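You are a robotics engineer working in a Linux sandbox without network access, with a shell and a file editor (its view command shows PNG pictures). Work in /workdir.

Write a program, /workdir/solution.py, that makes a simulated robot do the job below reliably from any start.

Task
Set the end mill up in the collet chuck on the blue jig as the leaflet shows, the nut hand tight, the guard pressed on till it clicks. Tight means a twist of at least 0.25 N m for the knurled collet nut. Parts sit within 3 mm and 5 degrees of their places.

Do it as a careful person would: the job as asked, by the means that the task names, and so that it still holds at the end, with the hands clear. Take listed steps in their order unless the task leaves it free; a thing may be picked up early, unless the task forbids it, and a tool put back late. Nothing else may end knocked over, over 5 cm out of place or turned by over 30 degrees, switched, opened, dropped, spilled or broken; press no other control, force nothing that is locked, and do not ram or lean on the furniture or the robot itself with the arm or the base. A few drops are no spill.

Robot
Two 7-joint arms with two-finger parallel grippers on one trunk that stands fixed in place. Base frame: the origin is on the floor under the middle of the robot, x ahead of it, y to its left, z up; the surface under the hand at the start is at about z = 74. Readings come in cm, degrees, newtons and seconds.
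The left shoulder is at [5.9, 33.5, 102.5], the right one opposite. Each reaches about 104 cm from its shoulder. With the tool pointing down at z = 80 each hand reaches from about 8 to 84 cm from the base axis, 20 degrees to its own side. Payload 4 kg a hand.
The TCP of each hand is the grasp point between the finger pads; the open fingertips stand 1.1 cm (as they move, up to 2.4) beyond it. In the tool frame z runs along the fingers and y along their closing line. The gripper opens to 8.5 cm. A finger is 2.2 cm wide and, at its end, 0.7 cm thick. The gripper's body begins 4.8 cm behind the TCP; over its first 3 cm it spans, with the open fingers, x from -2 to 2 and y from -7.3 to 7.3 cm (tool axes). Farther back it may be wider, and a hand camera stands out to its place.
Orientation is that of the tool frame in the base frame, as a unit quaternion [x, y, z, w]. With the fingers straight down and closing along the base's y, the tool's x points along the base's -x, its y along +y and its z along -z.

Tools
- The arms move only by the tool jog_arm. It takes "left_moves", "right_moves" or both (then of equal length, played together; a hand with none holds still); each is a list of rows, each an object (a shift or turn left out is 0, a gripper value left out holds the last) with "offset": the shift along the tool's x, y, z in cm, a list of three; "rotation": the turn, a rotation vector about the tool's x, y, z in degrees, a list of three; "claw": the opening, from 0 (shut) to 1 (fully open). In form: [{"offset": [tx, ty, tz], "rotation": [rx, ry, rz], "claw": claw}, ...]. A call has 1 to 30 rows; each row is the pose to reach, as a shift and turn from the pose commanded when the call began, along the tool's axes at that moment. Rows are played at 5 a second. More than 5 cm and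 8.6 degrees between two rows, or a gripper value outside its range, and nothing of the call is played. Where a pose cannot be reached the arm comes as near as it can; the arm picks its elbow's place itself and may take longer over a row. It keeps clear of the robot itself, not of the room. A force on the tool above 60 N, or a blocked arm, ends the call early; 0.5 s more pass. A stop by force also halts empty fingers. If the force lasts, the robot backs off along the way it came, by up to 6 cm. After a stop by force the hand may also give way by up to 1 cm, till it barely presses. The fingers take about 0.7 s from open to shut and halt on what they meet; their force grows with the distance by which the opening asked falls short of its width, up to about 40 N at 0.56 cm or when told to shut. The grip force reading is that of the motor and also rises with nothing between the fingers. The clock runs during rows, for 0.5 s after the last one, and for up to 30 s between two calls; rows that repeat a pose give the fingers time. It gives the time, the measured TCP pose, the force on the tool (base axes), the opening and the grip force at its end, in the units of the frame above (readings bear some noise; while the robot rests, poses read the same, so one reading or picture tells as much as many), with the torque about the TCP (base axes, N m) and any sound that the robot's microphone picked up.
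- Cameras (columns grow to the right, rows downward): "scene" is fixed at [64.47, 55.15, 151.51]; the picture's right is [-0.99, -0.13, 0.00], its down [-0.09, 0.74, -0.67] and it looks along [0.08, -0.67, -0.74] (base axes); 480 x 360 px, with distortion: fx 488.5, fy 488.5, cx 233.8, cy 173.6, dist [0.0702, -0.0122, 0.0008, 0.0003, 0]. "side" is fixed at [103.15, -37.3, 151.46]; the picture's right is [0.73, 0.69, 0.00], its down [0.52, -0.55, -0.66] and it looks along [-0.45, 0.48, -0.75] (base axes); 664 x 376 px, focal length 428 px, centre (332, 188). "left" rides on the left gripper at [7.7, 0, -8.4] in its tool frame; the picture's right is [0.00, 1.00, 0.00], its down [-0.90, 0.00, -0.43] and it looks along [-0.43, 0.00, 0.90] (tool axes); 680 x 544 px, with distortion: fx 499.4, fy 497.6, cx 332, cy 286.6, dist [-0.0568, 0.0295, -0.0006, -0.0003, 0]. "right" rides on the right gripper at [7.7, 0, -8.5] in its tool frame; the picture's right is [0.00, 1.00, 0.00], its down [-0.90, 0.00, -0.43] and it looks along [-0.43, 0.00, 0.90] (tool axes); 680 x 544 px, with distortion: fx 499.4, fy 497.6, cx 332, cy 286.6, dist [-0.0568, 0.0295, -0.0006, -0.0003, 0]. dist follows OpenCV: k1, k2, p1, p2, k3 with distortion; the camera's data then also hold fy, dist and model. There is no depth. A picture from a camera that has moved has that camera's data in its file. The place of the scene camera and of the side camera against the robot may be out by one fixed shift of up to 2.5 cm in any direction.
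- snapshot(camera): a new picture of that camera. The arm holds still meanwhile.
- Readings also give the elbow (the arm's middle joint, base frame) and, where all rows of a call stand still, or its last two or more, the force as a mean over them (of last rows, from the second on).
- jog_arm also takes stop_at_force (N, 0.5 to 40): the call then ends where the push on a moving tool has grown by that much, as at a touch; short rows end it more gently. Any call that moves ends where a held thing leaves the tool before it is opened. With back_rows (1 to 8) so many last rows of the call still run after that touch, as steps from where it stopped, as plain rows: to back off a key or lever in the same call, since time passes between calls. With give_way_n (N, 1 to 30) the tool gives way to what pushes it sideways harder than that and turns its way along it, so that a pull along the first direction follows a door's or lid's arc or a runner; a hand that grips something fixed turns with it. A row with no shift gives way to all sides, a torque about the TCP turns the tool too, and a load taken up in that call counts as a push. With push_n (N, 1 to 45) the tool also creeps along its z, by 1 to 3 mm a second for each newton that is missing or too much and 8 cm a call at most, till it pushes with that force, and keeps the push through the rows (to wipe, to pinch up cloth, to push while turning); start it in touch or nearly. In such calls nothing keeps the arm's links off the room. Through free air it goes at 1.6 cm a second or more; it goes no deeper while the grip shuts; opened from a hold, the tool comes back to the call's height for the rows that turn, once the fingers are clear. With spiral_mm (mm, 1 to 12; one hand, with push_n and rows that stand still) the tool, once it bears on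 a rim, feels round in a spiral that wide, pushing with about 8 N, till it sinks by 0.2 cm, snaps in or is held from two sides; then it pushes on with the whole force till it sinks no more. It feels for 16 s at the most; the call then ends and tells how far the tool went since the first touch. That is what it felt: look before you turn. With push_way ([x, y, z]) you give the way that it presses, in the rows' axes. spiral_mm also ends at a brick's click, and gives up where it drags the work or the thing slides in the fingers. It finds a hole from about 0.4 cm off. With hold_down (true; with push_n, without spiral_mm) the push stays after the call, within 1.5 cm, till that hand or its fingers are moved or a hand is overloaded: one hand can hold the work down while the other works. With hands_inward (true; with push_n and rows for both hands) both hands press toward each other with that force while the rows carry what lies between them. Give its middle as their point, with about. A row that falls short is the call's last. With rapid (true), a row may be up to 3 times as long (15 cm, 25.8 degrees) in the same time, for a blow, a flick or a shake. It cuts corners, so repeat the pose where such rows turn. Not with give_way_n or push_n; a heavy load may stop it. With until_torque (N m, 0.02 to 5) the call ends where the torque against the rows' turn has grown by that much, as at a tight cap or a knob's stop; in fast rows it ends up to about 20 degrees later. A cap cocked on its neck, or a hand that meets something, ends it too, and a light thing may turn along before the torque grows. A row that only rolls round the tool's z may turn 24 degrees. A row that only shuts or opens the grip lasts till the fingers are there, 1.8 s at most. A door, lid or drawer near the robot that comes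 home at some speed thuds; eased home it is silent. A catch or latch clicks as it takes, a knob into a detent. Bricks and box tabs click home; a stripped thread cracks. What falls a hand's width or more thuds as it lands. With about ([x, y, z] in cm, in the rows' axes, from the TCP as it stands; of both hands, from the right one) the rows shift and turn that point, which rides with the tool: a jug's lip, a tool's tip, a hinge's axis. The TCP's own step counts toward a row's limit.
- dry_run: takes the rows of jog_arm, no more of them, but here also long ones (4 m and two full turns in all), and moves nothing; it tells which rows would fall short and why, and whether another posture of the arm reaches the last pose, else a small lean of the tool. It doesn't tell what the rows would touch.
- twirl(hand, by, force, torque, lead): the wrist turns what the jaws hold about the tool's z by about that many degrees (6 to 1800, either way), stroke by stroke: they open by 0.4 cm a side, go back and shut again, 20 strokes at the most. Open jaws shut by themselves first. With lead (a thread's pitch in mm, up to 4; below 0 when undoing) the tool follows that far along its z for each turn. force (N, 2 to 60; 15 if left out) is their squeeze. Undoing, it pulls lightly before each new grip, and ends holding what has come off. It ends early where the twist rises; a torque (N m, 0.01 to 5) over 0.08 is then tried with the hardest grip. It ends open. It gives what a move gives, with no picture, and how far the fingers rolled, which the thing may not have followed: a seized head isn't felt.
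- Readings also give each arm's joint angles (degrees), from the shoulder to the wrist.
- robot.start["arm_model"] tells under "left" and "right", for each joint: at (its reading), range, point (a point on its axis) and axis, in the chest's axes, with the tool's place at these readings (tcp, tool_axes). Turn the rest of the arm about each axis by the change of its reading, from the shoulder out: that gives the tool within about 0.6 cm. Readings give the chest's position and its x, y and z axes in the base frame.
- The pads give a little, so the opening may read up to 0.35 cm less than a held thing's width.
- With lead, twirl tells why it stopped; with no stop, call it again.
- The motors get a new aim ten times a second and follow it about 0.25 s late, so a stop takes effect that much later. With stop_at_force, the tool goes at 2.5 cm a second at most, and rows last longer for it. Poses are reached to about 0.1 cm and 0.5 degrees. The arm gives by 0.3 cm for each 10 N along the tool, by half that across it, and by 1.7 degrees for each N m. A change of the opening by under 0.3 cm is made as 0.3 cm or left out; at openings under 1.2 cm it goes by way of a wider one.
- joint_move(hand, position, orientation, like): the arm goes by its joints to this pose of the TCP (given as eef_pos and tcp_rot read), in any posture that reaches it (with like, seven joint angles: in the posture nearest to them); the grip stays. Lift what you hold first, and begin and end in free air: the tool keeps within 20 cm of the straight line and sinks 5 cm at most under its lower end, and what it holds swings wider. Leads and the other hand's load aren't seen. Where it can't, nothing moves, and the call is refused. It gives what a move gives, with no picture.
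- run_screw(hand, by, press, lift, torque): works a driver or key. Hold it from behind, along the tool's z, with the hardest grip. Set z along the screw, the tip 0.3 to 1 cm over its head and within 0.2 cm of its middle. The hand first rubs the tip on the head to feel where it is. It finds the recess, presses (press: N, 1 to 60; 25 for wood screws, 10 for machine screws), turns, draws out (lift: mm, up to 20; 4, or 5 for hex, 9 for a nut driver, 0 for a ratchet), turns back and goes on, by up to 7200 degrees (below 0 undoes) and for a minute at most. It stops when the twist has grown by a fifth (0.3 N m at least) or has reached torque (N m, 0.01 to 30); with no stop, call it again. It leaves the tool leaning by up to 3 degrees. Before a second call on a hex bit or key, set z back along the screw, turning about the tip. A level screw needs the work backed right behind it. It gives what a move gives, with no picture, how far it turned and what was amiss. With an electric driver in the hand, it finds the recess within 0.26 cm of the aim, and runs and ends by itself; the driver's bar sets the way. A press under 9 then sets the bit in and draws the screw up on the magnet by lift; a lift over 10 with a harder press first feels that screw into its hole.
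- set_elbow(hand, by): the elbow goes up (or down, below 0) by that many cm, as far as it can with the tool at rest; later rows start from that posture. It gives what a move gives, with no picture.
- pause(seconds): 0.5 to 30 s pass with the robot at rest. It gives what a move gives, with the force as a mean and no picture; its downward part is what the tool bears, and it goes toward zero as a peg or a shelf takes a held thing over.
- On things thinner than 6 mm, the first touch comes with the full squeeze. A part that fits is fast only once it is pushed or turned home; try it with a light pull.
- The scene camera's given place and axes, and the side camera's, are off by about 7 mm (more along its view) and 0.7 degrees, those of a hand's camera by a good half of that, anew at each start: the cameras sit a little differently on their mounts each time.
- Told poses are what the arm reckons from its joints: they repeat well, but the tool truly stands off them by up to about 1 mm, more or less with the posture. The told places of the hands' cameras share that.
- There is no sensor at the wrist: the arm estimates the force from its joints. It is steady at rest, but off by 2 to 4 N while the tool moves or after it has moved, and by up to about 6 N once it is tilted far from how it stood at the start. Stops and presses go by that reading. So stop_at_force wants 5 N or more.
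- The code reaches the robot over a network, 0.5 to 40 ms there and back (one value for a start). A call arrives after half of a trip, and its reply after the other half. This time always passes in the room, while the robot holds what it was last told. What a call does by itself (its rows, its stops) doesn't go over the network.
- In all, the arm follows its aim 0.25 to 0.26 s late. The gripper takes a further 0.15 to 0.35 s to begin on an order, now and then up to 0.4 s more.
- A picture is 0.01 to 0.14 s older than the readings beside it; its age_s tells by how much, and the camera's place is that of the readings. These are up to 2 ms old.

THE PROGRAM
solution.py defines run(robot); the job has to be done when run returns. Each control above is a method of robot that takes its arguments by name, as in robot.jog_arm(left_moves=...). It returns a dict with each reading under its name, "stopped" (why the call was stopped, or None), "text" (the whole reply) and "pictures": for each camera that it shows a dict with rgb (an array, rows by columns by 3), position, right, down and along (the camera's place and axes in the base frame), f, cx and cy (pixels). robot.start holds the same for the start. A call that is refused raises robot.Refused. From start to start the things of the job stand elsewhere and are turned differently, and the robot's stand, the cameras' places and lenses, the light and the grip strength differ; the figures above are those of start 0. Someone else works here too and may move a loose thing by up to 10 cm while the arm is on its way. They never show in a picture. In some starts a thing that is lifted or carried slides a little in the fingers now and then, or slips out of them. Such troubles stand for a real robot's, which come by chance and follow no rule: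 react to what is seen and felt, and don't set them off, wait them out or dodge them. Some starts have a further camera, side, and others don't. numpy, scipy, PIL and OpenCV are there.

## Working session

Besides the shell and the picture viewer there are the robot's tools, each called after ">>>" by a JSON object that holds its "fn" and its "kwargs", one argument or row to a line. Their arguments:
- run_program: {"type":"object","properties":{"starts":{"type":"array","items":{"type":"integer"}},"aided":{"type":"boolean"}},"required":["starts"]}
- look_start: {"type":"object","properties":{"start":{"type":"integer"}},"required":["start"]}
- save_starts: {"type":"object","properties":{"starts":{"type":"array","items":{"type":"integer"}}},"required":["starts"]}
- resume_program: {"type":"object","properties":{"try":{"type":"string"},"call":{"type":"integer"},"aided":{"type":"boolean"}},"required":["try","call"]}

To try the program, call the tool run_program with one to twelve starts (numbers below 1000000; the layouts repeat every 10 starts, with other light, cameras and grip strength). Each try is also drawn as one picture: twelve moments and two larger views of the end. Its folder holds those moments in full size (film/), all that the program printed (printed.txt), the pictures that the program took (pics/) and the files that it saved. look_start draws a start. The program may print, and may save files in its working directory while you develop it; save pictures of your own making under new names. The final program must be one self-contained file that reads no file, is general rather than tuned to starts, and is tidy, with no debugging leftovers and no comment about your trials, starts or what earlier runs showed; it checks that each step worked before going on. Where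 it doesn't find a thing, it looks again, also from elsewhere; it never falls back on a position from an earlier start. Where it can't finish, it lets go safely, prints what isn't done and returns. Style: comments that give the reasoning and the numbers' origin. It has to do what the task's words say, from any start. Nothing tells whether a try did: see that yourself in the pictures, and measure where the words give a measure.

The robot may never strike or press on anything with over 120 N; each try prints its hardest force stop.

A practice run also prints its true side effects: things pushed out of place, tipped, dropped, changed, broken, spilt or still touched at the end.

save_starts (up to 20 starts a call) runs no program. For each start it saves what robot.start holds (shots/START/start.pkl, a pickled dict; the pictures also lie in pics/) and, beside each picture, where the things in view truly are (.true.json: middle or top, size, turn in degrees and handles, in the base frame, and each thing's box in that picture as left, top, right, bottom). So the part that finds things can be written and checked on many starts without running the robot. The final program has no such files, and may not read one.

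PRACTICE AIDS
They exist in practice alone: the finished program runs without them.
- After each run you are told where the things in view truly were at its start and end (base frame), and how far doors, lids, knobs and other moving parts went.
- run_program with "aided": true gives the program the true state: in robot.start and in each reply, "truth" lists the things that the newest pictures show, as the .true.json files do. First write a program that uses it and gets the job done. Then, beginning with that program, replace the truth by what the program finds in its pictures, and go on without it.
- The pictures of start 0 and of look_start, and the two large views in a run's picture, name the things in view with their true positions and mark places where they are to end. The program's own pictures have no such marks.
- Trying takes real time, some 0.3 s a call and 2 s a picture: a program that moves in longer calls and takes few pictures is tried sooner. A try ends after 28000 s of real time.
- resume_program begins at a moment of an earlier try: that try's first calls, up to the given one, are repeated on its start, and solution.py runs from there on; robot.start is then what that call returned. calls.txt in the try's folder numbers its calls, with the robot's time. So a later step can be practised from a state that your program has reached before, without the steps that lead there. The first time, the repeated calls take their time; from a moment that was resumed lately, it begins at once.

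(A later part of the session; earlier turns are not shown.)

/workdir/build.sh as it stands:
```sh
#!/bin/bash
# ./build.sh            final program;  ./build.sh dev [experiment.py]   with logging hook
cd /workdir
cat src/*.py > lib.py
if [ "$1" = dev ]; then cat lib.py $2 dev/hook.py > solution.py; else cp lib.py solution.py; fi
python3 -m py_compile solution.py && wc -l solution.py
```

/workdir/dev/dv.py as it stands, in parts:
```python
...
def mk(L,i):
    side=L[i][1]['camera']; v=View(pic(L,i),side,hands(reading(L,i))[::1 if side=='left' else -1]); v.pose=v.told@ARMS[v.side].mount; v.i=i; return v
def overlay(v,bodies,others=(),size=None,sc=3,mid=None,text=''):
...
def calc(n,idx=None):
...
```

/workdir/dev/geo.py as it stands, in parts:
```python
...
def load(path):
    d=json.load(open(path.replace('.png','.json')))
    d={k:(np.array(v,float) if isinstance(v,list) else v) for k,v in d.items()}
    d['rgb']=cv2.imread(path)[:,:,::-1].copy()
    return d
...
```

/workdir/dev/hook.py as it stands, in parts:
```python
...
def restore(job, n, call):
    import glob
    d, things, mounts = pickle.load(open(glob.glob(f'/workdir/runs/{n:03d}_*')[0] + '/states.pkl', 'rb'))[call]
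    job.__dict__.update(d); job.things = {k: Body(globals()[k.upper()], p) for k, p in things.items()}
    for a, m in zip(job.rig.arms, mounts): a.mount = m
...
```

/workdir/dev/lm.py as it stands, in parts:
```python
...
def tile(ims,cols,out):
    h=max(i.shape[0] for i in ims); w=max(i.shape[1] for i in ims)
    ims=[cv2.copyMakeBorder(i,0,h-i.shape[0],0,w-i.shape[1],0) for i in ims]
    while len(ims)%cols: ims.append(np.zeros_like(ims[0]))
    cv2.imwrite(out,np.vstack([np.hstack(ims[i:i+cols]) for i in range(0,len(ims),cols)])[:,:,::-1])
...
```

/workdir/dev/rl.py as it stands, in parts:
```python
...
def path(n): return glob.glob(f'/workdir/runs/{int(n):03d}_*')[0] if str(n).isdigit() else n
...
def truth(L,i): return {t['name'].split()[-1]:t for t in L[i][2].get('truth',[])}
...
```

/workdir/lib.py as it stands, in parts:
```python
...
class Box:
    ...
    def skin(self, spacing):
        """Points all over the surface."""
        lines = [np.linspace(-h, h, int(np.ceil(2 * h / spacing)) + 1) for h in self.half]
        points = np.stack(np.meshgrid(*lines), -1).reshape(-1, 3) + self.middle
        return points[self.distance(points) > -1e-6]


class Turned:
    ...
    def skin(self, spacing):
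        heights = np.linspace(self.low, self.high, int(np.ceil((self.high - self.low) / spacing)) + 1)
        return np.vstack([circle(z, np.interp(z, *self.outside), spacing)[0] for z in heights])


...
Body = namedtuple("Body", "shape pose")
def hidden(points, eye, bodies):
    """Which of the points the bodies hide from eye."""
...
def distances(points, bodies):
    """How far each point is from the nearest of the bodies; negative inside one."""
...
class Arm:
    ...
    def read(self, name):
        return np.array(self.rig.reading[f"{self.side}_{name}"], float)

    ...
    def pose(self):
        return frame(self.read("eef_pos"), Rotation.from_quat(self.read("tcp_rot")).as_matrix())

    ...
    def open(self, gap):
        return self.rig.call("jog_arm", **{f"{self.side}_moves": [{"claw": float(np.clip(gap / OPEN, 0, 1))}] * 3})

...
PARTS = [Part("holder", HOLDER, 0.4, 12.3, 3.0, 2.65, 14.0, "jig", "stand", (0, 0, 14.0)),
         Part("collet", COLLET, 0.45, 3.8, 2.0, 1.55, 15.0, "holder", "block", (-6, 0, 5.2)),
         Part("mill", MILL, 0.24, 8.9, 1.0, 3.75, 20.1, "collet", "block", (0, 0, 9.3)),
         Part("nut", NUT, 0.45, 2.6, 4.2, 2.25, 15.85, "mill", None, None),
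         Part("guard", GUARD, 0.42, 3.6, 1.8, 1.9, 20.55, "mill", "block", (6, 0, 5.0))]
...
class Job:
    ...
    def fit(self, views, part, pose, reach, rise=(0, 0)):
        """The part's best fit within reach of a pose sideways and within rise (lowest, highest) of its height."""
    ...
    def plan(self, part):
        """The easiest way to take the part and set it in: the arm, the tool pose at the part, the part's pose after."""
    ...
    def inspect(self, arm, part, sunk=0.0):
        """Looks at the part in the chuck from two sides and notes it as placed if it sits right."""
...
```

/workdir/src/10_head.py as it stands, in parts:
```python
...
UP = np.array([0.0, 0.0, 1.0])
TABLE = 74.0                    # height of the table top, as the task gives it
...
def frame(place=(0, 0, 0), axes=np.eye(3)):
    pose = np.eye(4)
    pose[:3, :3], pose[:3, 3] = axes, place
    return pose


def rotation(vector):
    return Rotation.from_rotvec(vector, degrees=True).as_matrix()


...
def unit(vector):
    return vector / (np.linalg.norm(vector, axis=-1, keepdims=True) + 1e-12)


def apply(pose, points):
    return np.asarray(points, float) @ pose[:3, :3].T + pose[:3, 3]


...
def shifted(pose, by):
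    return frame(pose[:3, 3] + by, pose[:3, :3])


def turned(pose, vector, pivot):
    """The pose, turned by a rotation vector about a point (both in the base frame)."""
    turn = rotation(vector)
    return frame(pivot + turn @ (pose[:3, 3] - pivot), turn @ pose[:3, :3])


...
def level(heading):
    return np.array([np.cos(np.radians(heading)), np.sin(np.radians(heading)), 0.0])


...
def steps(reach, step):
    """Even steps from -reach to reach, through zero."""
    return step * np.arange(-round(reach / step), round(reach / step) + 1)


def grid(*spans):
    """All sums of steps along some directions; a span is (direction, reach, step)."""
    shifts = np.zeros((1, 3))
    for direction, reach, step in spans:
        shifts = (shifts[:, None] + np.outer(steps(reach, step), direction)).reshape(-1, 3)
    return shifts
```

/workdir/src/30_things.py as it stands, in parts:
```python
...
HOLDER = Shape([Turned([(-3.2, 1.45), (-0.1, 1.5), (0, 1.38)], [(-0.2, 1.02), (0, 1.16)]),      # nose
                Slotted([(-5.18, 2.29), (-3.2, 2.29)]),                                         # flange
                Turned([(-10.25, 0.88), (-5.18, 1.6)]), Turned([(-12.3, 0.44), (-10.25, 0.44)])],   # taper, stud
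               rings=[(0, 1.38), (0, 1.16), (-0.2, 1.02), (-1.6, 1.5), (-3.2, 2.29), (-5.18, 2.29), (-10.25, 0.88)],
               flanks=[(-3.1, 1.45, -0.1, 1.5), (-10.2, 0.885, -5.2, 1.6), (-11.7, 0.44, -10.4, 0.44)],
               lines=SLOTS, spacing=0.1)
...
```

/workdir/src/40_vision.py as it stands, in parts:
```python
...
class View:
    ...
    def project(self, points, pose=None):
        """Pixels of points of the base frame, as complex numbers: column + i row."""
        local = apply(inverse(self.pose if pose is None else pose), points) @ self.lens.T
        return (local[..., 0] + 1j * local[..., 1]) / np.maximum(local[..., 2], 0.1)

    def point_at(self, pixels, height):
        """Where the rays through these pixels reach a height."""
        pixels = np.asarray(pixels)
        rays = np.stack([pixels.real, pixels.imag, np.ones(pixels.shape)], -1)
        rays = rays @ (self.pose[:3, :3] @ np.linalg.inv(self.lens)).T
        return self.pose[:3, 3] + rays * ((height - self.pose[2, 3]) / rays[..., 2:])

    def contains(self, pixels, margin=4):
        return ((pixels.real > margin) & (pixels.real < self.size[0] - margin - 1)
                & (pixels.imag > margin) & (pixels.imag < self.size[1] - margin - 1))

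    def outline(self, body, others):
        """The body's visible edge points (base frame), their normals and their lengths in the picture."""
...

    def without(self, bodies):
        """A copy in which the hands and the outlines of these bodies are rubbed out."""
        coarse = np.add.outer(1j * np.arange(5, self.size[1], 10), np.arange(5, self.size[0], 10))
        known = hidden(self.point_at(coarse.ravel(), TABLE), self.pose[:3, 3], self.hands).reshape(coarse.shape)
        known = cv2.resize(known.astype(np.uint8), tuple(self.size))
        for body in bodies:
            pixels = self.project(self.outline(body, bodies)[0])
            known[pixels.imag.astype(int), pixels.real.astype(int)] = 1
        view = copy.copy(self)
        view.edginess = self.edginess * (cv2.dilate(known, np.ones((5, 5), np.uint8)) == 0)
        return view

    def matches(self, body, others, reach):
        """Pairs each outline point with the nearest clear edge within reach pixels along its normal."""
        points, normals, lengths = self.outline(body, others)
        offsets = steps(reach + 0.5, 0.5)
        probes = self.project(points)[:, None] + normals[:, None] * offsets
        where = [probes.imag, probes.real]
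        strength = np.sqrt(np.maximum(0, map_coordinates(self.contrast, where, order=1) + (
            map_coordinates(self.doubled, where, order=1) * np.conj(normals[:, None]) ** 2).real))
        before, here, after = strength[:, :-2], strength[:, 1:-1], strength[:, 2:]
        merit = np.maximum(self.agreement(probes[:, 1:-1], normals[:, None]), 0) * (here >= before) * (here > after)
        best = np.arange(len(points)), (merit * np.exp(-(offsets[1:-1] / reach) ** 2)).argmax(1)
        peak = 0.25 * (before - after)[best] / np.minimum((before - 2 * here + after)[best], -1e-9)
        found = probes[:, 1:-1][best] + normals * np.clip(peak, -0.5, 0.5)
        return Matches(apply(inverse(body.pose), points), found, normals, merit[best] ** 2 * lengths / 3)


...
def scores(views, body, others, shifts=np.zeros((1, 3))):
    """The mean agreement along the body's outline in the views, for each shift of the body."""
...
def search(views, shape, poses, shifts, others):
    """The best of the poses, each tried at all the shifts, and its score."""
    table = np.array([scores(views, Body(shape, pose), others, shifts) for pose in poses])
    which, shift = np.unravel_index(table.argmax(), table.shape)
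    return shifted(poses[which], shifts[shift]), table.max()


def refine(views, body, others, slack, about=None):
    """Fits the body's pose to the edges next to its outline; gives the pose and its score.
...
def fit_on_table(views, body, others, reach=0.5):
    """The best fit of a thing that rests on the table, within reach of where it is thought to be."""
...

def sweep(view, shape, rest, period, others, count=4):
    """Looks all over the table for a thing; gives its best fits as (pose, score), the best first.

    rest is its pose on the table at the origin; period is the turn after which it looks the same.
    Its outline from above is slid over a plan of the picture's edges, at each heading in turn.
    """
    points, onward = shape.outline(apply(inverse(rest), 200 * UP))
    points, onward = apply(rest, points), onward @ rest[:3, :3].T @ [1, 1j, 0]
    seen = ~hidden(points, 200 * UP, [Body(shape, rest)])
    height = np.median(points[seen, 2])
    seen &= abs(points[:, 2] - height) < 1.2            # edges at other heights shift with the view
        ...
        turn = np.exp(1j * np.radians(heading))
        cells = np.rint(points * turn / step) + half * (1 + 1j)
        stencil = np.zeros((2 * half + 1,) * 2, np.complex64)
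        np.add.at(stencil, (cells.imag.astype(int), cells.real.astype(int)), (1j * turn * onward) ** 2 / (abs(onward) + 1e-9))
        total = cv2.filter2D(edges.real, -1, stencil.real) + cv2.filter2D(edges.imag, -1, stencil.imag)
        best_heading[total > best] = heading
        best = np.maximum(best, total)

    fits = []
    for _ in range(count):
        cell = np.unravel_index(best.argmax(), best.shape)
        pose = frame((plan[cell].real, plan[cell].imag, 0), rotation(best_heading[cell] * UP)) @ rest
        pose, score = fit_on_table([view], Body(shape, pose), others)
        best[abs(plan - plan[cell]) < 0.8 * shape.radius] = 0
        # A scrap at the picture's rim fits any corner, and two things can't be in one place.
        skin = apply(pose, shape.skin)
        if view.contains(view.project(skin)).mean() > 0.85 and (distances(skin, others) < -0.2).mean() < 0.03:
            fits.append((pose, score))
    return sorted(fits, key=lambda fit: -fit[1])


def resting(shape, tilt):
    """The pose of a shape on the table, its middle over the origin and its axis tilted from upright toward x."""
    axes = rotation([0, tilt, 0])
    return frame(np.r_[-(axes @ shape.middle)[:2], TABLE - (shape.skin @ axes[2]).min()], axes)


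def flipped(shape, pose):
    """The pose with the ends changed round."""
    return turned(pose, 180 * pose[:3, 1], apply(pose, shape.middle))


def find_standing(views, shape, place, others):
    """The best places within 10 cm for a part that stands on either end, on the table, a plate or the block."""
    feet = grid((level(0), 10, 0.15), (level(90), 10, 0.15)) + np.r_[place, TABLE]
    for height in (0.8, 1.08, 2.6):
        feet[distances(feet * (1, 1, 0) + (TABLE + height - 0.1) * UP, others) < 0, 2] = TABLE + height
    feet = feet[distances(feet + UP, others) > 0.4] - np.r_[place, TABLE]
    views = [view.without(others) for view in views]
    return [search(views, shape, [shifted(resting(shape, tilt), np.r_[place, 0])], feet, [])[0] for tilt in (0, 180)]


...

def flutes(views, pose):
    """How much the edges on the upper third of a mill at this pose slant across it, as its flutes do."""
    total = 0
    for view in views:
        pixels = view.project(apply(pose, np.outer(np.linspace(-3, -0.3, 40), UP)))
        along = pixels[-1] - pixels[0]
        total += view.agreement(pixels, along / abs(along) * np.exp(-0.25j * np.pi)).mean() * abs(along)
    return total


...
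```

View /tmp/a.png

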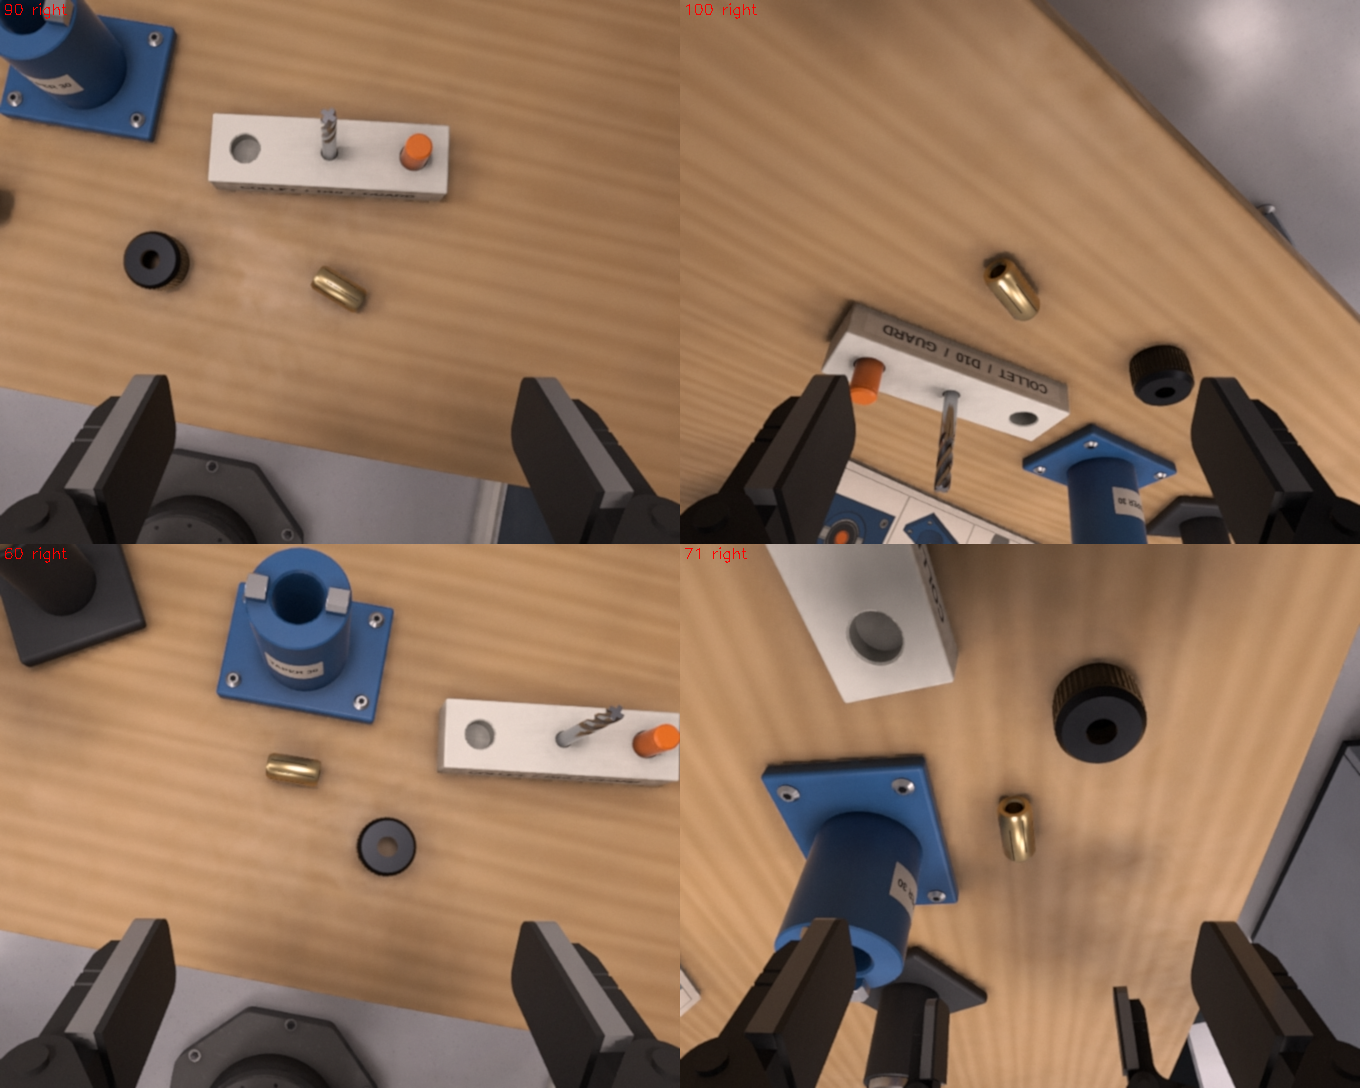

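```bash
cd /workdir && ./build.sh >/dev/null && cat > /tmp/l2.py <<'E'
from dv import *
import inspect
src=inspect.getsource(lib.sweep).replace("    fits = []\n","    fits = []; DBG.append((best.copy(),edges))\n").replace("        skin = apply(pose, shape.skin)\n","        skin = apply(pose, shape.skin); print('     peak',plan[cell],apply(pose,shape.middle),pose[:3,2],round(score,2))\n")
lib.DBG=[]; exec(src,lib.__dict__)
ims=[]
cases=[(19,1,(90,100,104)),(21,1,(60,71,77))]
for n,k,idx in cases:
    L,jig=calc(n); part=PARTS[k]; V=[mk(L,i) for i in idx]; t=time.time()
    st=pickle.load(open(path(n)+'/states.pkl','rb'))[idx[0]][1] if n>19 else dict(jig=jig,stand=frame((74.9,21.15,74),rotation([0,0,29.1])),block=frame((69.25,-17.6,73.95),rotation([0,0,-82.8])))
    O=[Body(getattr(lib,kk.upper()),p) for kk,p in st.items() if kk!=part.name]
    c=np.array(truth(L,idx[0])[part.name]['centre']); print(n,part.name,c,truth(L,idx[0])[part.name]['tilt'],list(st))
    lib.sweep(V[0],part.shape,resting(part.shape,90),180,O,8)
    b,e=lib.DBG[-1]
    ims+=[cv2.cvtColor((255*b/b.max()).astype(np.uint8),8),cv2.cvtColor((255*abs(e)).clip(0,255).astype(np.uint8),8)]
tile(ims,4,'/tmp/a.png')
E
./py /tmp/l2.py
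```

```text
19 collet [ 60.  -19.9  75. ] 90 ['jig', 'stand', 'block']
     peak (69.97726815656077-11.174176353740236j) [ 69.56 -11.34  75.  ] [0.99 0.16 0.  ] 0.32
     peak (71.65726815656079-24.014176353740343j) [ 71.14 -24.13  75.  ] [0.99 0.1  0.  ] 0.32
     peak (59.897268156560685-6.1341763537401945j) [59.81 -6.28 75.  ] [ 0.83  0.56 -0.  ] 0.45
     peak (71.65726815656079-2.7741763537401667j) [72.18 -2.42 75.  ] [0.18 0.98 0.  ] 0.24
     peak (70.09726815656077+5.505823646259898j) [70.44  5.18 75.  ] [ 1.   -0.04  0.  ] 0.46
     peak (60.137268156560694-19.93417635374031j) [ 60.1  -19.98  74.99] [ 0.37  0.93 -0.  ] 0.52
     peak (59.65726815656069-7.8141763537402085j) [59.59 -7.84 75.  ] [1.   0.07 0.  ] 0.47
     peak (74.6572681565608-2.894176353740164j) [74.68 -2.44 75.  ] [-0.08  1.    0.  ] 0.32
21 collet [64.   1.2 75. ] 90 ['jig', 'holder', 'stand', 'mill', 'guard', 'block']
     peak (59.52803193569088-6.9199007324371085j) [59.59 -6.9  75.  ] [-0.75  0.66 -0.  ] 0.43
     peak (66.24803193569093+2.3200992675629646j) [66.27  2.34 75.  ] [0.99 0.15 0.  ] 0.36
     peak (66.36803193569094+0.16009926756295378j) [66.24  0.17 75.01] [-1.    0.04 -0.  ] 0.26
     peak (64.08803193569092+1.2400992675629592j) [64.09  1.02 75.  ] [-0.01  1.    0.  ] 0.54
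     peak (69.12803193569096-10.999900732437142j) [ 69.33 -11.2   75.  ] [-0.06  1.    0.  ] 0.0
     peak (70.08803193569096+3.400099267562977j) [70.48  3.26 75.  ] [-1.   -0.02 -0.  ] 0.43
     peak (71.04803193569097+19.84009926756312j) [71.73 20.32 75.  ] [0.91 0.42 0.  ] 0.24
     peak (67.92803193569095-12.199900732437152j) [ 68.43 -11.7   75.  ] [1.  0.1 0. ] 0.0
```

View /tmp/a.png

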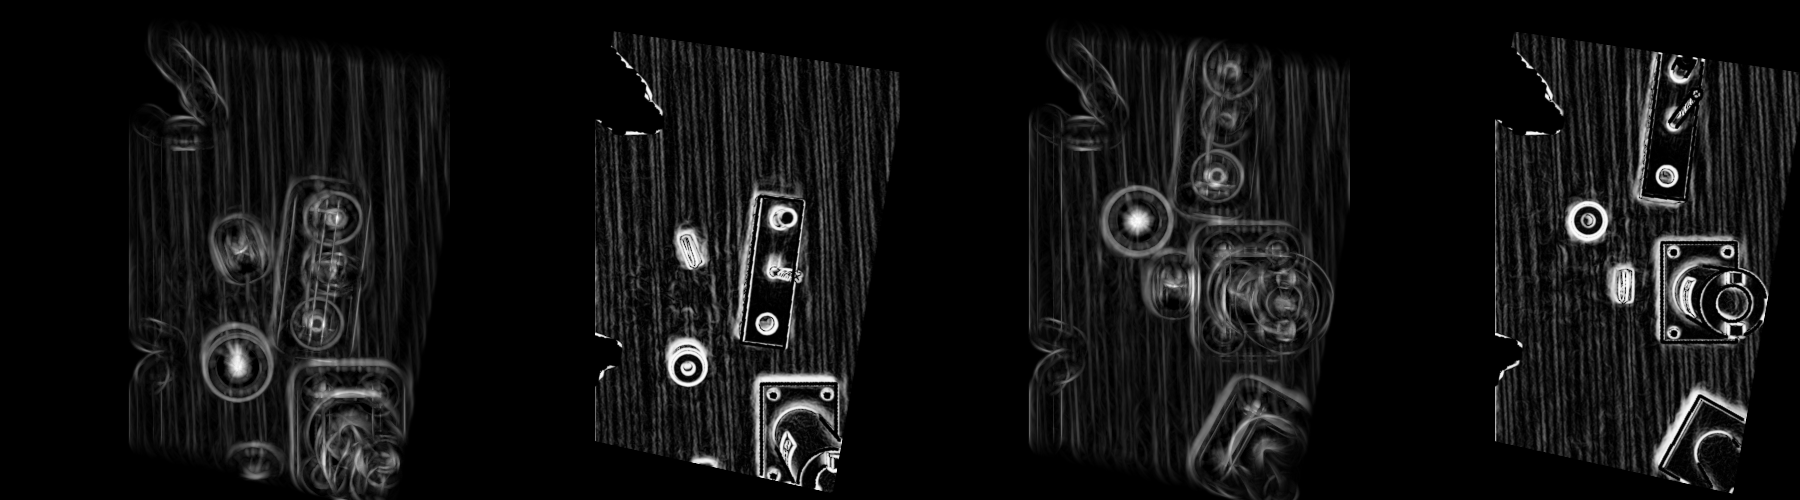

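```bash
cd /workdir && cut -c1-210 runs/018_start10/printed.txt | tail -52; ls runs/018_start10; tail -5 runs/018_start10/calls.txt | cut -c1-200
```

```text
[67 119s] plan 9.36 left -70.03 @[ 68.42 -10.95  80.35] yaw -70.0 axis [ 0.14 -0.4  -0.91] then -50.09
[72 124s] block measured 0.94 @[ 69.41 -17.46  73.96] yaw -83.1 axis [ 0. -0.]   T [69.5, -17.4, 75.3] -83.0 0 [74.0, 76.6]
[72 124s] collet measured 0.66 @[ 68.68 -11.47  79.15] yaw 0.0 axis [0.  0.1]   T [68.7, -11.5, 77.3] -83.0 0 [75.4, 79.2]
[75 127s] collet gap 1.96   T [68.7, -11.5, 77.3] -83.0 0 [75.4, 79.2]
[81 137s] collet held 0.63 @[73.    1.84 93.86] yaw 19.7 axis [-1.3  1.5] [73.09  1.74 90.06] expected [73.05  1.78 90.03]   T [73.0, 1.9, 91.9] -63.0 0 [90.0, 93.8]
[84 139s] collet held 0.58 @[72.92  1.84 93.87] yaw 19.9 axis [-0.5  0.8] [72.96  1.79 90.07] expected [72.96  1.81 90.03]   T [72.9, 1.9, 91.9] -63.0 2 [90.0, 93.8]
[86 143s] collet lowered @[73.07  1.86 89.57] yaw 20.3 axis [-0.3 -0. ] to go [ 0.07 -0.   -0.06] [0.9 0.4 1.6]   T [73.0, 2.0, 87.6] -62.0 3 [85.7, 89.6]
[93 151s] collet inspected 0.69 @[73.01  1.96 89.02] yaw -0.1 axis [ 1.4 -0.7] [0.01 0.09 0.1 ]   T [73.0, 2.0, 87.1] -65.0 0 [85.2, 89.0]
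[93 152s] plan 5.49 right 100.00 @[ 69.51 -18.06  82.26] yaw 100.0 axis [-0.07  0.42 -0.91] then 49.91
[98 163s] stand surveyed 0.05 @[ 82.66 -13.53  74.  ] yaw 78.3 axis [-0.  0.]   T [74.8, 21.3, 78.4] -61.0 0 [74.0, 82.8]
[98 163s] block surveyed 0.94 @[ 69.33 -17.51  73.88] yaw 97.0 axis [0. 0.]   T [69.4, -17.4, 75.3] -83.0 0 [74.0, 76.6]
[98 164s] block measured 0.94 @[ 69.33 -17.51  73.86] yaw -83.0 axis [-0.  0.]   T [69.4, -17.4, 75.3] -83.0 0 [74.0, 76.6]
[98 164s] mill measured 0.29 @[ 69.37 -17.55  83.16] yaw -0.0 axis [0. 0.]   T [69.4, -17.4, 78.8] -83.0 0 [74.4, 83.3]
[98 165s] plan 5.50 right 100.07 @[ 69.48 -18.16  82.16] yaw 100.0 axis [-0.07  0.42 -0.91] then 49.91
[102 168s] block measured 0.94 @[ 69.37 -17.54  73.9 ] yaw -83.0 axis [-0.  0.]   T [69.4, -17.4, 75.3] -83.0 0 [74.0, 76.6]
[102 168s] mill measured 0.48 @[ 69.35 -17.48  83.19] yaw -0.0 axis [-0.  0.]   T [69.4, -17.4, 78.8] -83.0 0 [74.4, 83.3]
[105 171s] mill gap 0.99   T [69.4, -17.4, 78.9] -83.0 0 [74.4, 83.3]
[109 177s] mill held 0.55 @[ 72.91   1.7  100.09] yaw -49.9 axis [-0.  -0.4] [72.92  1.75 91.19] expected [72.96  1.83 90.93]   T [72.9, 1.9, 95.5] -133.0 0 [91.1, 100.0]
[112 183s] mill lowered @[73.03  1.86 94.17] yaw -50.5 axis [-0.2 -0.2] to go [ 0.02 -0.1   0.24] [-1.3 -2.1  4.8]   T [73.0, 2.1, 89.6] -134.0 0 [85.2, 94.1]
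[119 193s] mill inspected 0.41 @[73.01  1.92 94.08] yaw -0.1 axis [-0.3 -0.1] [ 0.   -0.04  0.05]   T [73.0, 2.1, 89.6] -134.0 0 [85.2, 94.1]
[123 201s] stand surveyed 0.77 @[74.75 21.17 74.02] yaw 29.2 axis [-0. -0.]   T [74.8, 21.3, 78.4] -61.0 0 [74.0, 82.8]
[123 201s] block surveyed 0.32 @[51.81 12.06 74.  ] yaw 89.9 axis [0. 0.]   T [69.4, -17.5, 75.3] -83.0 0 [74.0, 76.6]
[123 202s] nut surveyed 0.71 @[59.56 -6.53 76.61] yaw -5.6 axis [0. 0.]   T [59.6, -6.4, 75.3] -118.0 0 [74.0, 76.6]
[123 205s] plan 9.06 right -25.60 @[59.1  -6.31 76.89] yaw -25.6 axis [ 0.38 -0.18 -0.91] then 49.91
[129 216s] stand surveyed 0.23 @[63.45  0.4  74.  ] yaw 0.0 axis [-0.  0.]   T [74.8, 21.3, 78.4] -61.0 0 [74.0, 82.8]
[129 216s] block surveyed 0.40 @[ 68.56 -10.85  73.96] yaw 97.0 axis [ 0. -0.]   T [69.4, -17.5, 75.3] -83.0 0 [74.0, 76.6]
[129 216s] nut measured 0.91 @[59.66 -6.61 76.68] yaw -5.6 axis [ 0.2 -0.1]   T [59.6, -6.4, 75.3] -118.0 0 [74.0, 76.6]
[129 219s] plan 9.05 right -25.61 @[59.2  -6.39 76.96] yaw -25.6 axis [ 0.38 -0.18 -0.91] then 49.91
[133 225s] nut measured 0.89 @[59.68 -6.61 76.81] yaw -5.6 axis [ 0.5 -0.3]   T [59.6, -6.4, 75.3] -118.0 0 [74.0, 76.6]
[136 229s] nut gap 4.20   T [59.6, -6.4, 75.3] -118.0 0 [74.0, 76.6]
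[141 244s] nut held 0.80 @[73.03  1.76 98.59] yaw 69.7 axis [-0.1  0.2] [73.04  1.75 95.99] expected [73.02  1.75 96.08]   T [73.0, 2.0, 97.2] -43.0 0 [95.9, 98.5]
[144 253s] nut lowered @[72.99  1.81 89.96] yaw 69.7 axis [-0.1 -0.1] to go [-0.01 -0.06  0.28] [-0.4 -2.5  3.4]   T [73.0, 2.0, 88.5] -43.0 0 [87.2, 89.8]
[151 262s] nut inspected 0.77 @[72.99  1.86 89.88] yaw -0.1 axis [-0.5 -0.4] [-0.01 -0.    0.1 ]   T [73.0, 2.0, 88.5] -43.0 0 [87.2, 89.8]
[159 280s] stroke 0 False -15.03 -0.01 -0.06 -0.14 4.20 [-1.4 -0.5 -1.1]
[162 289s] stroke 1 False -15.05 -0.05 -0.07 -0.24 4.20 [-0.7  0.8 -0.6]
[165 300s] stroke 2 False -14.51 -0.18 -0.12 -0.13 4.20 [-1.7  0.5 -1.2]
[168 309s] stroke 3 False -14.83 -0.18 -0.01 -0.19 4.20 [ 0.   0.  -0.9]
[171 324s] stroke 4 False -14.76 -0.33 -0.04 -0.05 4.20 [-1.6 -0.3 -2.7]
[174 334s] stroke 5 False -14.55 -0.17 0.03 0.08 4.16 [-1.5 -1.9 -1.7]
[177 344s] stroke 6 False -14.88 0.00 0.02 -0.04 4.16 [ 0.  -1.3 -0.2]
[180 355s] stroke 7 False -14.94 -0.21 -0.10 -0.14 4.16 [-1.4  0.8 -3.7]
[183 366s] stroke 8 False -14.34 0.00 -0.22 -0.24 4.16 [-0.5  0.3 -0.6]
[186 377s] stroke 9 False -15.12 -0.17 -0.03 -0.10 4.16 [-1.8  1.2 -1.5]
[189 390s] stroke 10 False -15.20 -0.13 0.05 -0.02 4.07 [ 0.2 -1.9 -0.7]
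[192 401s] stroke 11 False -14.61 -0.08 -0.20 -0.13 4.05 [-0.4  0.1 -0.1]
   >> 194 ['stopped in row 6 (right hand): the torque grew by the amount asked']
[195 413s] stroke 12 True 43.25 -0.19 -0.10 0.00 4.05 [-0.4 -1.3  0.7]
   >> 197 ['stopped in row 3 (right hand): the torque grew by the amount asked']
[198 419s] stroke 13 True 69.60 -0.17 -0.53 -0.13 4.05 [-0.3  0.  -0.5]
[205 428s] nut inspected 0.78 @[73.01  1.88 89.41] yaw -0.1 axis [-0.4 -0.1] [0.01 0.02 0.08]   T [73.0, 2.0, 88.1] -65.0 0 [86.8, 89.4]
[209 430s] mill inspected 0.35 @[73.03  1.95 94.06] yaw -0.1 axis [-0.4  0.2] [ 0.01 -0.    0.04]   T [73.0, 2.1, 89.6] -131.0 0 [85.2, 94.1]
the mill is not in the chuck
calls.txt
film
film.png
log.pkl
pics
printed.txt
solution.py
205 475.0 s snapshot
206 476.1 s jog_arm
207 477.2 s jog_arm
208 477.2 s snapshot
209 477.3 s snapshot
```

```bash
cd /workdir && python3 - <<'E'
import re
p='src/40_vision.py'; s=open(p).read()
a=s.index("    def without(self, bodies):"); b=s.index("    def matches(self")
s=s[:a]+'''    def without(self, bodies):
        """A copy in which the hands, the outlines of these bodies and all that is tall of them are rubbed out."""
        coarse = np.add.outer(1j * np.arange(3, self.size[1], 6), np.arange(3, self.size[0], 6))
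        known = hidden(self.point_at(coarse.ravel(), TABLE + 2.8), self.pose[:3, 3], self.hands + bodies)
        known = cv2.resize(known.reshape(coarse.shape).astype(np.uint8), tuple(self.size))
        for body in bodies:
            pixels = self.project(self.outline(body, bodies)[0])
            known[pixels.imag.astype(int), pixels.real.astype(int)] = 1
        view = copy.copy(self)
        view.edginess = self.edginess * (cv2.dilate(known, np.ones((5, 5), np.uint8)) == 0)
        return view

'''+s[b:]
s=s.replace('''def sweep(view, shape, rest, period, others, count=4):
    """Looks all over the table for a thing; gives its best fits as (pose, score), the best first.
''','''def sweep(view, shape, rest, period, others, count):
    """Looks all over the table for a thing; gives the likeliest poses.
''')
a=s.index("    fits = []\n    for _ in range(count):"); b=s.index("def resting(")
s=s[:a]+'''    poses = []
    for _ in range(count):
        cell = np.unravel_index(best.argmax(), best.shape)
        poses.append(frame((plan[cell].real, plan[cell].imag, 0), rotation(best_heading[cell] * UP)) @ rest)
        best[abs(plan - plan[cell]) < 0.6 * shape.radius] = 0
    return poses


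def credible(view, shape, fits, others):
    """The fits (pose, score) that can be true, the best first.

    A scrap at the picture's rim fits any corner, and two things can't be in one place.
    """
    def possible(skin):
        return (view.contains(view.project(skin)).mean() > 0.85 and skin[:, 2].min() > TABLE - 0.35
                and (distances(skin, others) < -0.25).mean() < 0.03)

    return sorted((fit for fit in fits if possible(apply(fit[0], shape.skin))), key=lambda fit: -fit[1])


'''+s[b:]
a=s.index("def find_standing("); b=s.index("def flutes(")
s=s[:a]+'''def respin(views, shape, pose, others, reach=90):
    """The holder's pose, turned about its axis so that its slots fit; the other parts are round."""
    if shape is not HOLDER:
        return pose
    return search(views, shape, [pose @ frame(axes=rotation(spin * UP)) for spin in steps(reach, 2)], grid(), others)[0]


def fit_standing(views, shape, place, reach, others):
    """The fits within reach of a place of a part that stands on either end: on the table, a plate or the block."""
    feet = grid((level(0), reach, 0.15), (level(90), reach, 0.15)) + np.r_[place, TABLE]
    for height in (0.8, 1.08, 2.6):
        feet[distances(feet * (1, 1, 0) + (TABLE + height - 0.1) * UP, others) < 0, 2] = TABLE + height
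    feet = feet[distances(feet + UP, others) > 0.4] - np.r_[place, TABLE]
    bare = [view.without(others) for view in views]
    poses = [search(bare, shape, [shifted(resting(shape, tilt), np.r_[place, 0])], feet, [])[0] for tilt in (0, 180)]
    return [fit_on_table(views, Body(shape, pose), others, 0.1) for pose in poses]


def fit_lying(views, shape, pose, others):
    """The fits of a part that shows at this pose in the first view: flat on the table, or propped on something."""
    pose, _ = fit_on_table(views[:1], Body(shape, pose), others)
    fits = [fit_on_table(views, Body(shape, respin(views[:1], shape, pose, others)), others, 0.2)]
    if distances(apply(pose, shape.skin), others).min() < 1.5:
        middle = apply(pose, shape.middle)
        ray, side = unit(views[0].pose[:3, 3] - middle), unit(np.cross(UP, pose[:3, 2]))
        shifts = grid((ray, 1.8, 0.2), (np.cross(side, UP), shape.radius / 4, 0.2), (side, 0.2, 0.1)) + 1.8 * ray
        pose, _ = search(views, shape, [turned(pose, tilt * side, middle) for tilt in steps(45, 5)], shifts, others)
        pose, score = refine(views, Body(shape, respin(views, shape, pose, others)), others,
                             [0.2, 0.2, 0.2, 3, 3, 3], frame(apply(pose, shape.middle)))
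        if distances(apply(pose, shape.skin), others).min() < 0.35:
            fits.append((pose, score - 0.04))       # with more freedom to fit, it has to fit better
    return fits


def spot(views, shape, lying, place, reach, others):
    """The fits of a loose part near a place, however it has come to rest. The first view is from above."""
    fits = fit_standing(views, shape, place, reach, others)
    for pose in sweep(views[0], shape, resting(shape, lying), 180 if lying == 90 else 360, others, 6):
        if np.linalg.norm(apply(pose, shape.middle)[:2] - place) < 2 * reach:
            fits += fit_lying(views, shape, pose, others)
    return credible(views[0], shape, fits, others)


'''+s[b:]
open(p,'w').write(s)
E
./build.sh; cat > /tmp/l1.py <<'E'
from dv import *
ims=[]
cases=[(19,0,(54,64,68)),(19,1,(90,100,104)),(19,2,(123,133,137)),(19,3,(163,173,178)),(21,1,(60,71,77)),(21,4,(101,112,118)),(21,4,(101,104,109)),(21,2,(143,154,160))]
for n,k,idx in cases:
    L,jig=calc(n); part=PARTS[k]; V=[mk(L,i) for i in idx]; t=time.time()
    st=pickle.load(open(path(n)+'/states.pkl','rb'))[idx[0]][1] if n>19 else dict(jig=jig,stand=frame((74.9,21.15,74),rotation([0,0,29.1])),block=frame((69.25,-17.6,73.95),rotation([0,0,-82.8])))
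    st['nut']=frame((59.6,-6.45,76.6))
    if n==19 and k<2: st['mill']=frame((69.3,-17.55,83.3))
    if n==19: st['guard']=frame((70.0,-23.5,79))
    O=[Body(getattr(lib,kk.upper()),p) for kk,p in st.items() if kk!=part.name]
    c=np.array(truth(L,idx[0])[part.name]['centre']); print(n,part.name,c,truth(L,idx[0])[part.name]['tilt'])
    F=spot(V[:2],part.shape,76 if k==0 else 90,c[:2]+(3,-2),10,O); print('  t',round(time.time()-t,1))
    for p,s in F[:4]: print('   ',apply(p,part.shape.middle),p[:3,2],round(s,2))
    F=spot(V,part.shape,76 if k==0 else 90,apply(F[0][0],part.shape.middle)[:2],2,O); print('  t',round(time.time()-t,1))
    for p,s in F[:3]: print('   =>',apply(p,part.shape.middle),p[:3,2],round(s,2),round(scores(V,Body(part.shape,flipped(part.shape,p)),O)[0],2),np.round([flutes(V,p),flutes(V,flipped(part.shape,p))],1) if k==2 else '')
E
./py /tmp/l1.py
```

```text
1273 solution.py
19 holder [61.8 12.1 76. ] 76
  t 21.2
    [61.74 12.09 75.94] [-0.02 -0.97  0.24] 0.47
    [62.93 16.71 76.02] [-0.09 -0.97  0.24] 0.12
    [62.02  4.   75.95] [-0.09  0.97  0.24] 0.1
    [61.87  8.64 80.16] [-0.  0. -1.] 0.09
  t 24.3
   => [61.72 12.1  75.96] [-0.02 -0.97  0.24] 0.45 -0.03 
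   => [62.21 13.98 80.16] [-0. -0.  1.] 0.03 -0.02 
   => [63.47 13.86 80.13] [-0. -0. -1.] 0.0 -0.01 
19 collet [ 60.  -19.9  75. ] 90
  t 3.9
    [ 60.1  -20.05  74.94] [ 0.36  0.93 -0.  ] 0.63
    [ 59.45 -21.15  75.84] [-0. -0. -1.] 0.23
    [ 59.45 -21.15  75.84] [0. 0. 1.] 0.23
  t 5.6
   => [ 60.04 -20.08  75.03] [ 0.36  0.93 -0.  ] 0.66 0.66 
   => [ 59.45 -21.15  75.85] [ 0. -0. -1.] 0.23 0.23 
   => [ 59.44 -21.15  75.85] [-0.  0.  1.] 0.23 0.23 
19 mill [ 59.1 -26.8  78.4] 0
  t 5.8
    [ 59.07 -26.99  78.45] [ 0. -0. -1.] 0.55
    [ 59.05 -27.01  78.45] [-0.  0.  1.] 0.55
    [ 61.09 -17.19  74.48] [0.43 0.9  0.  ] 0.28
  t 7.7
   => [ 59.09 -26.97  78.47] [ 0. -0. -1.] 0.65 0.64 [-4.4 52.5]
   => [ 59.09 -26.97  78.46] [-0.  0.  1.] 0.64 0.65 [51.9 -4.4]
19 nut [56.8 -4.1 75.3] 180
  t 4.1
    [56.88 -4.25 75.17] [-0. -0. -1.] 0.84
    [57.   -4.18 75.38] [-0.  0.  1.] 0.73
    [ 60.13 -19.7   76.08] [-0.98  0.17 -0.  ] 0.34
    [61.81  7.99 76.08] [-1.    0.06  0.  ] 0.33
  t 5.6
   => [56.83 -4.25 75.26] [ 0. -0. -1.] 0.86 0.6 
   => [56.98 -4.18 75.42] [0. 0. 1.] 0.7 0.59 
21 collet [64.   1.2 75. ] 90
  t 5.1
    [64.07  0.95 74.93] [-0.01  1.    0.  ] 0.61
    [66.28  2.3  75.2 ] [0.98 0.09 0.17] 0.37
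    [66.22  2.02 75.02] [ 1.   -0.04  0.  ] 0.35
    [ 67.54 -10.71  78.48] [ 0. -0. -1.] 0.22
  t 8.7
   => [64.08  1.08 74.99] [-0.01  1.   -0.  ] 0.64 0.64 
   => [66.26  2.03 74.97] [ 1.   -0.02  0.  ] 0.39 0.39 
   => [66.3   2.52 75.04] [0.99 0.03 0.11] 0.37 0.41 
21 guard [60.1  3.5 74.9] 90
  t 4.1
    [60.18  3.48 74.82] [ 0.01  1.   -0.  ] 0.69
    [60.15  2.1  75.84] [ 0.  0. -1.] 0.42
    [60.13  2.22 75.8 ] [-0.  0.  1.] 0.4
    [61.17  2.24 74.9 ] [-0.98  0.2  -0.  ] 0.26
  t 5.9
   => [60.17  3.52 74.82] [ 0.01  1.   -0.  ] 0.73 0.61 
   => [60.18  2.19 75.83] [ 0.  0. -1.] 0.35 0.31 
   => [60.18  2.29 75.82] [-0. -0.  1.] 0.3 0.35 
21 guard [60.1  3.5 74.9] 90
  t 4.5
    [60.05  3.54 74.8 ] [0. 1. 0.] 0.71
    [60.08  4.56 75.79] [ 0.  0. -1.] 0.29
    [60.95  2.44 74.94] [-1. -0. -0.] 0.26
    [60.09  2.1  75.8 ] [0. 0. 1.] 0.25
  t 6.2
   => [60.06  3.49 74.79] [0. 1. 0.] 0.7 0.7 
   => [60.09  4.47 75.75] [-0.  0. -1.] 0.33 0.26 
   => [60.09  4.16 75.77] [ 0. -0.  1.] 0.3 0.24 
21 mill [55.2  6.2 74.5] 90
  t 6.0
    [55.31  6.13 74.44] [0. 1. 0.] 0.71
    [55.32  8.98 74.48] [0. 1. 0.] 0.46
    [68.41  0.32 76.31] [-0.01  0.99 -0.17] 0.37
    [55.11  2.9  78.45] [-0.  0.  1.] 0.28
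  t 8.1
   => [55.33  6.12 74.44] [-0.  1.  0.] 0.7 0.68 [-3.8 20.1]
   => [55.32  8.87 74.47] [-0.01  1.    0.  ] 0.47 0.46 [-2.3 24.1]
   => [55.26  4.8  78.45] [ 0.  0. -1.] 0.25 0.25 [  4.2 -14.5]
```

```bash
cd /workdir && cat > /tmp/l3.py <<'E'
from dv import *
n,k,idx=19,0,(54,60,64,68)
L,jig=calc(n); part=PARTS[k]; idx=[i for i in range(54,69) if L[i][0]=='snapshot']; V=[mk(L,i) for i in idx]
p=frame((61.74,12.09,0),rotation(-91.2*UP))@resting(HOLDER,76)
p=respin(V,HOLDER,p,[])
q,s=fit_on_table(V,Body(HOLDER,p),[],.2); print(s,apply(q,HOLDER.middle),q[:3,2],q[:3,0])
q,s=refine(V,Body(HOLDER,q),[],[.3,.3,.3,3,3,3],frame(apply(q,HOLDER.middle))); print(s,apply(q,HOLDER.middle),q[:3,2],q[:3,0])
print(truth(L,54)['holder'])
tile([cv2.resize(overlay(v,[Body(HOLDER,q)],text=f"{scores([v],Body(HOLDER,q),[])[0]:.2f}"),(480,480)) for v in V],3,'/tmp/a.png')
E
./py /tmp/l3.py
```

```text
0.5566636231482583 [61.73 12.08 75.98] [-0.02 -0.97  0.24] [ 0.83 -0.16 -0.54]
0.5577971540692238 [61.73 12.07 75.97] [-0.02 -0.97  0.24] [ 0.81 -0.16 -0.56]
{'name': 'taper holder', 'centre': [61.8, 12.1, 76.0], 'size': [4.3, 4.6, 12.3], 'yaw': -11.0, 'tilt': 76, 'foot_top_z': [71.5, 80.5]}
```

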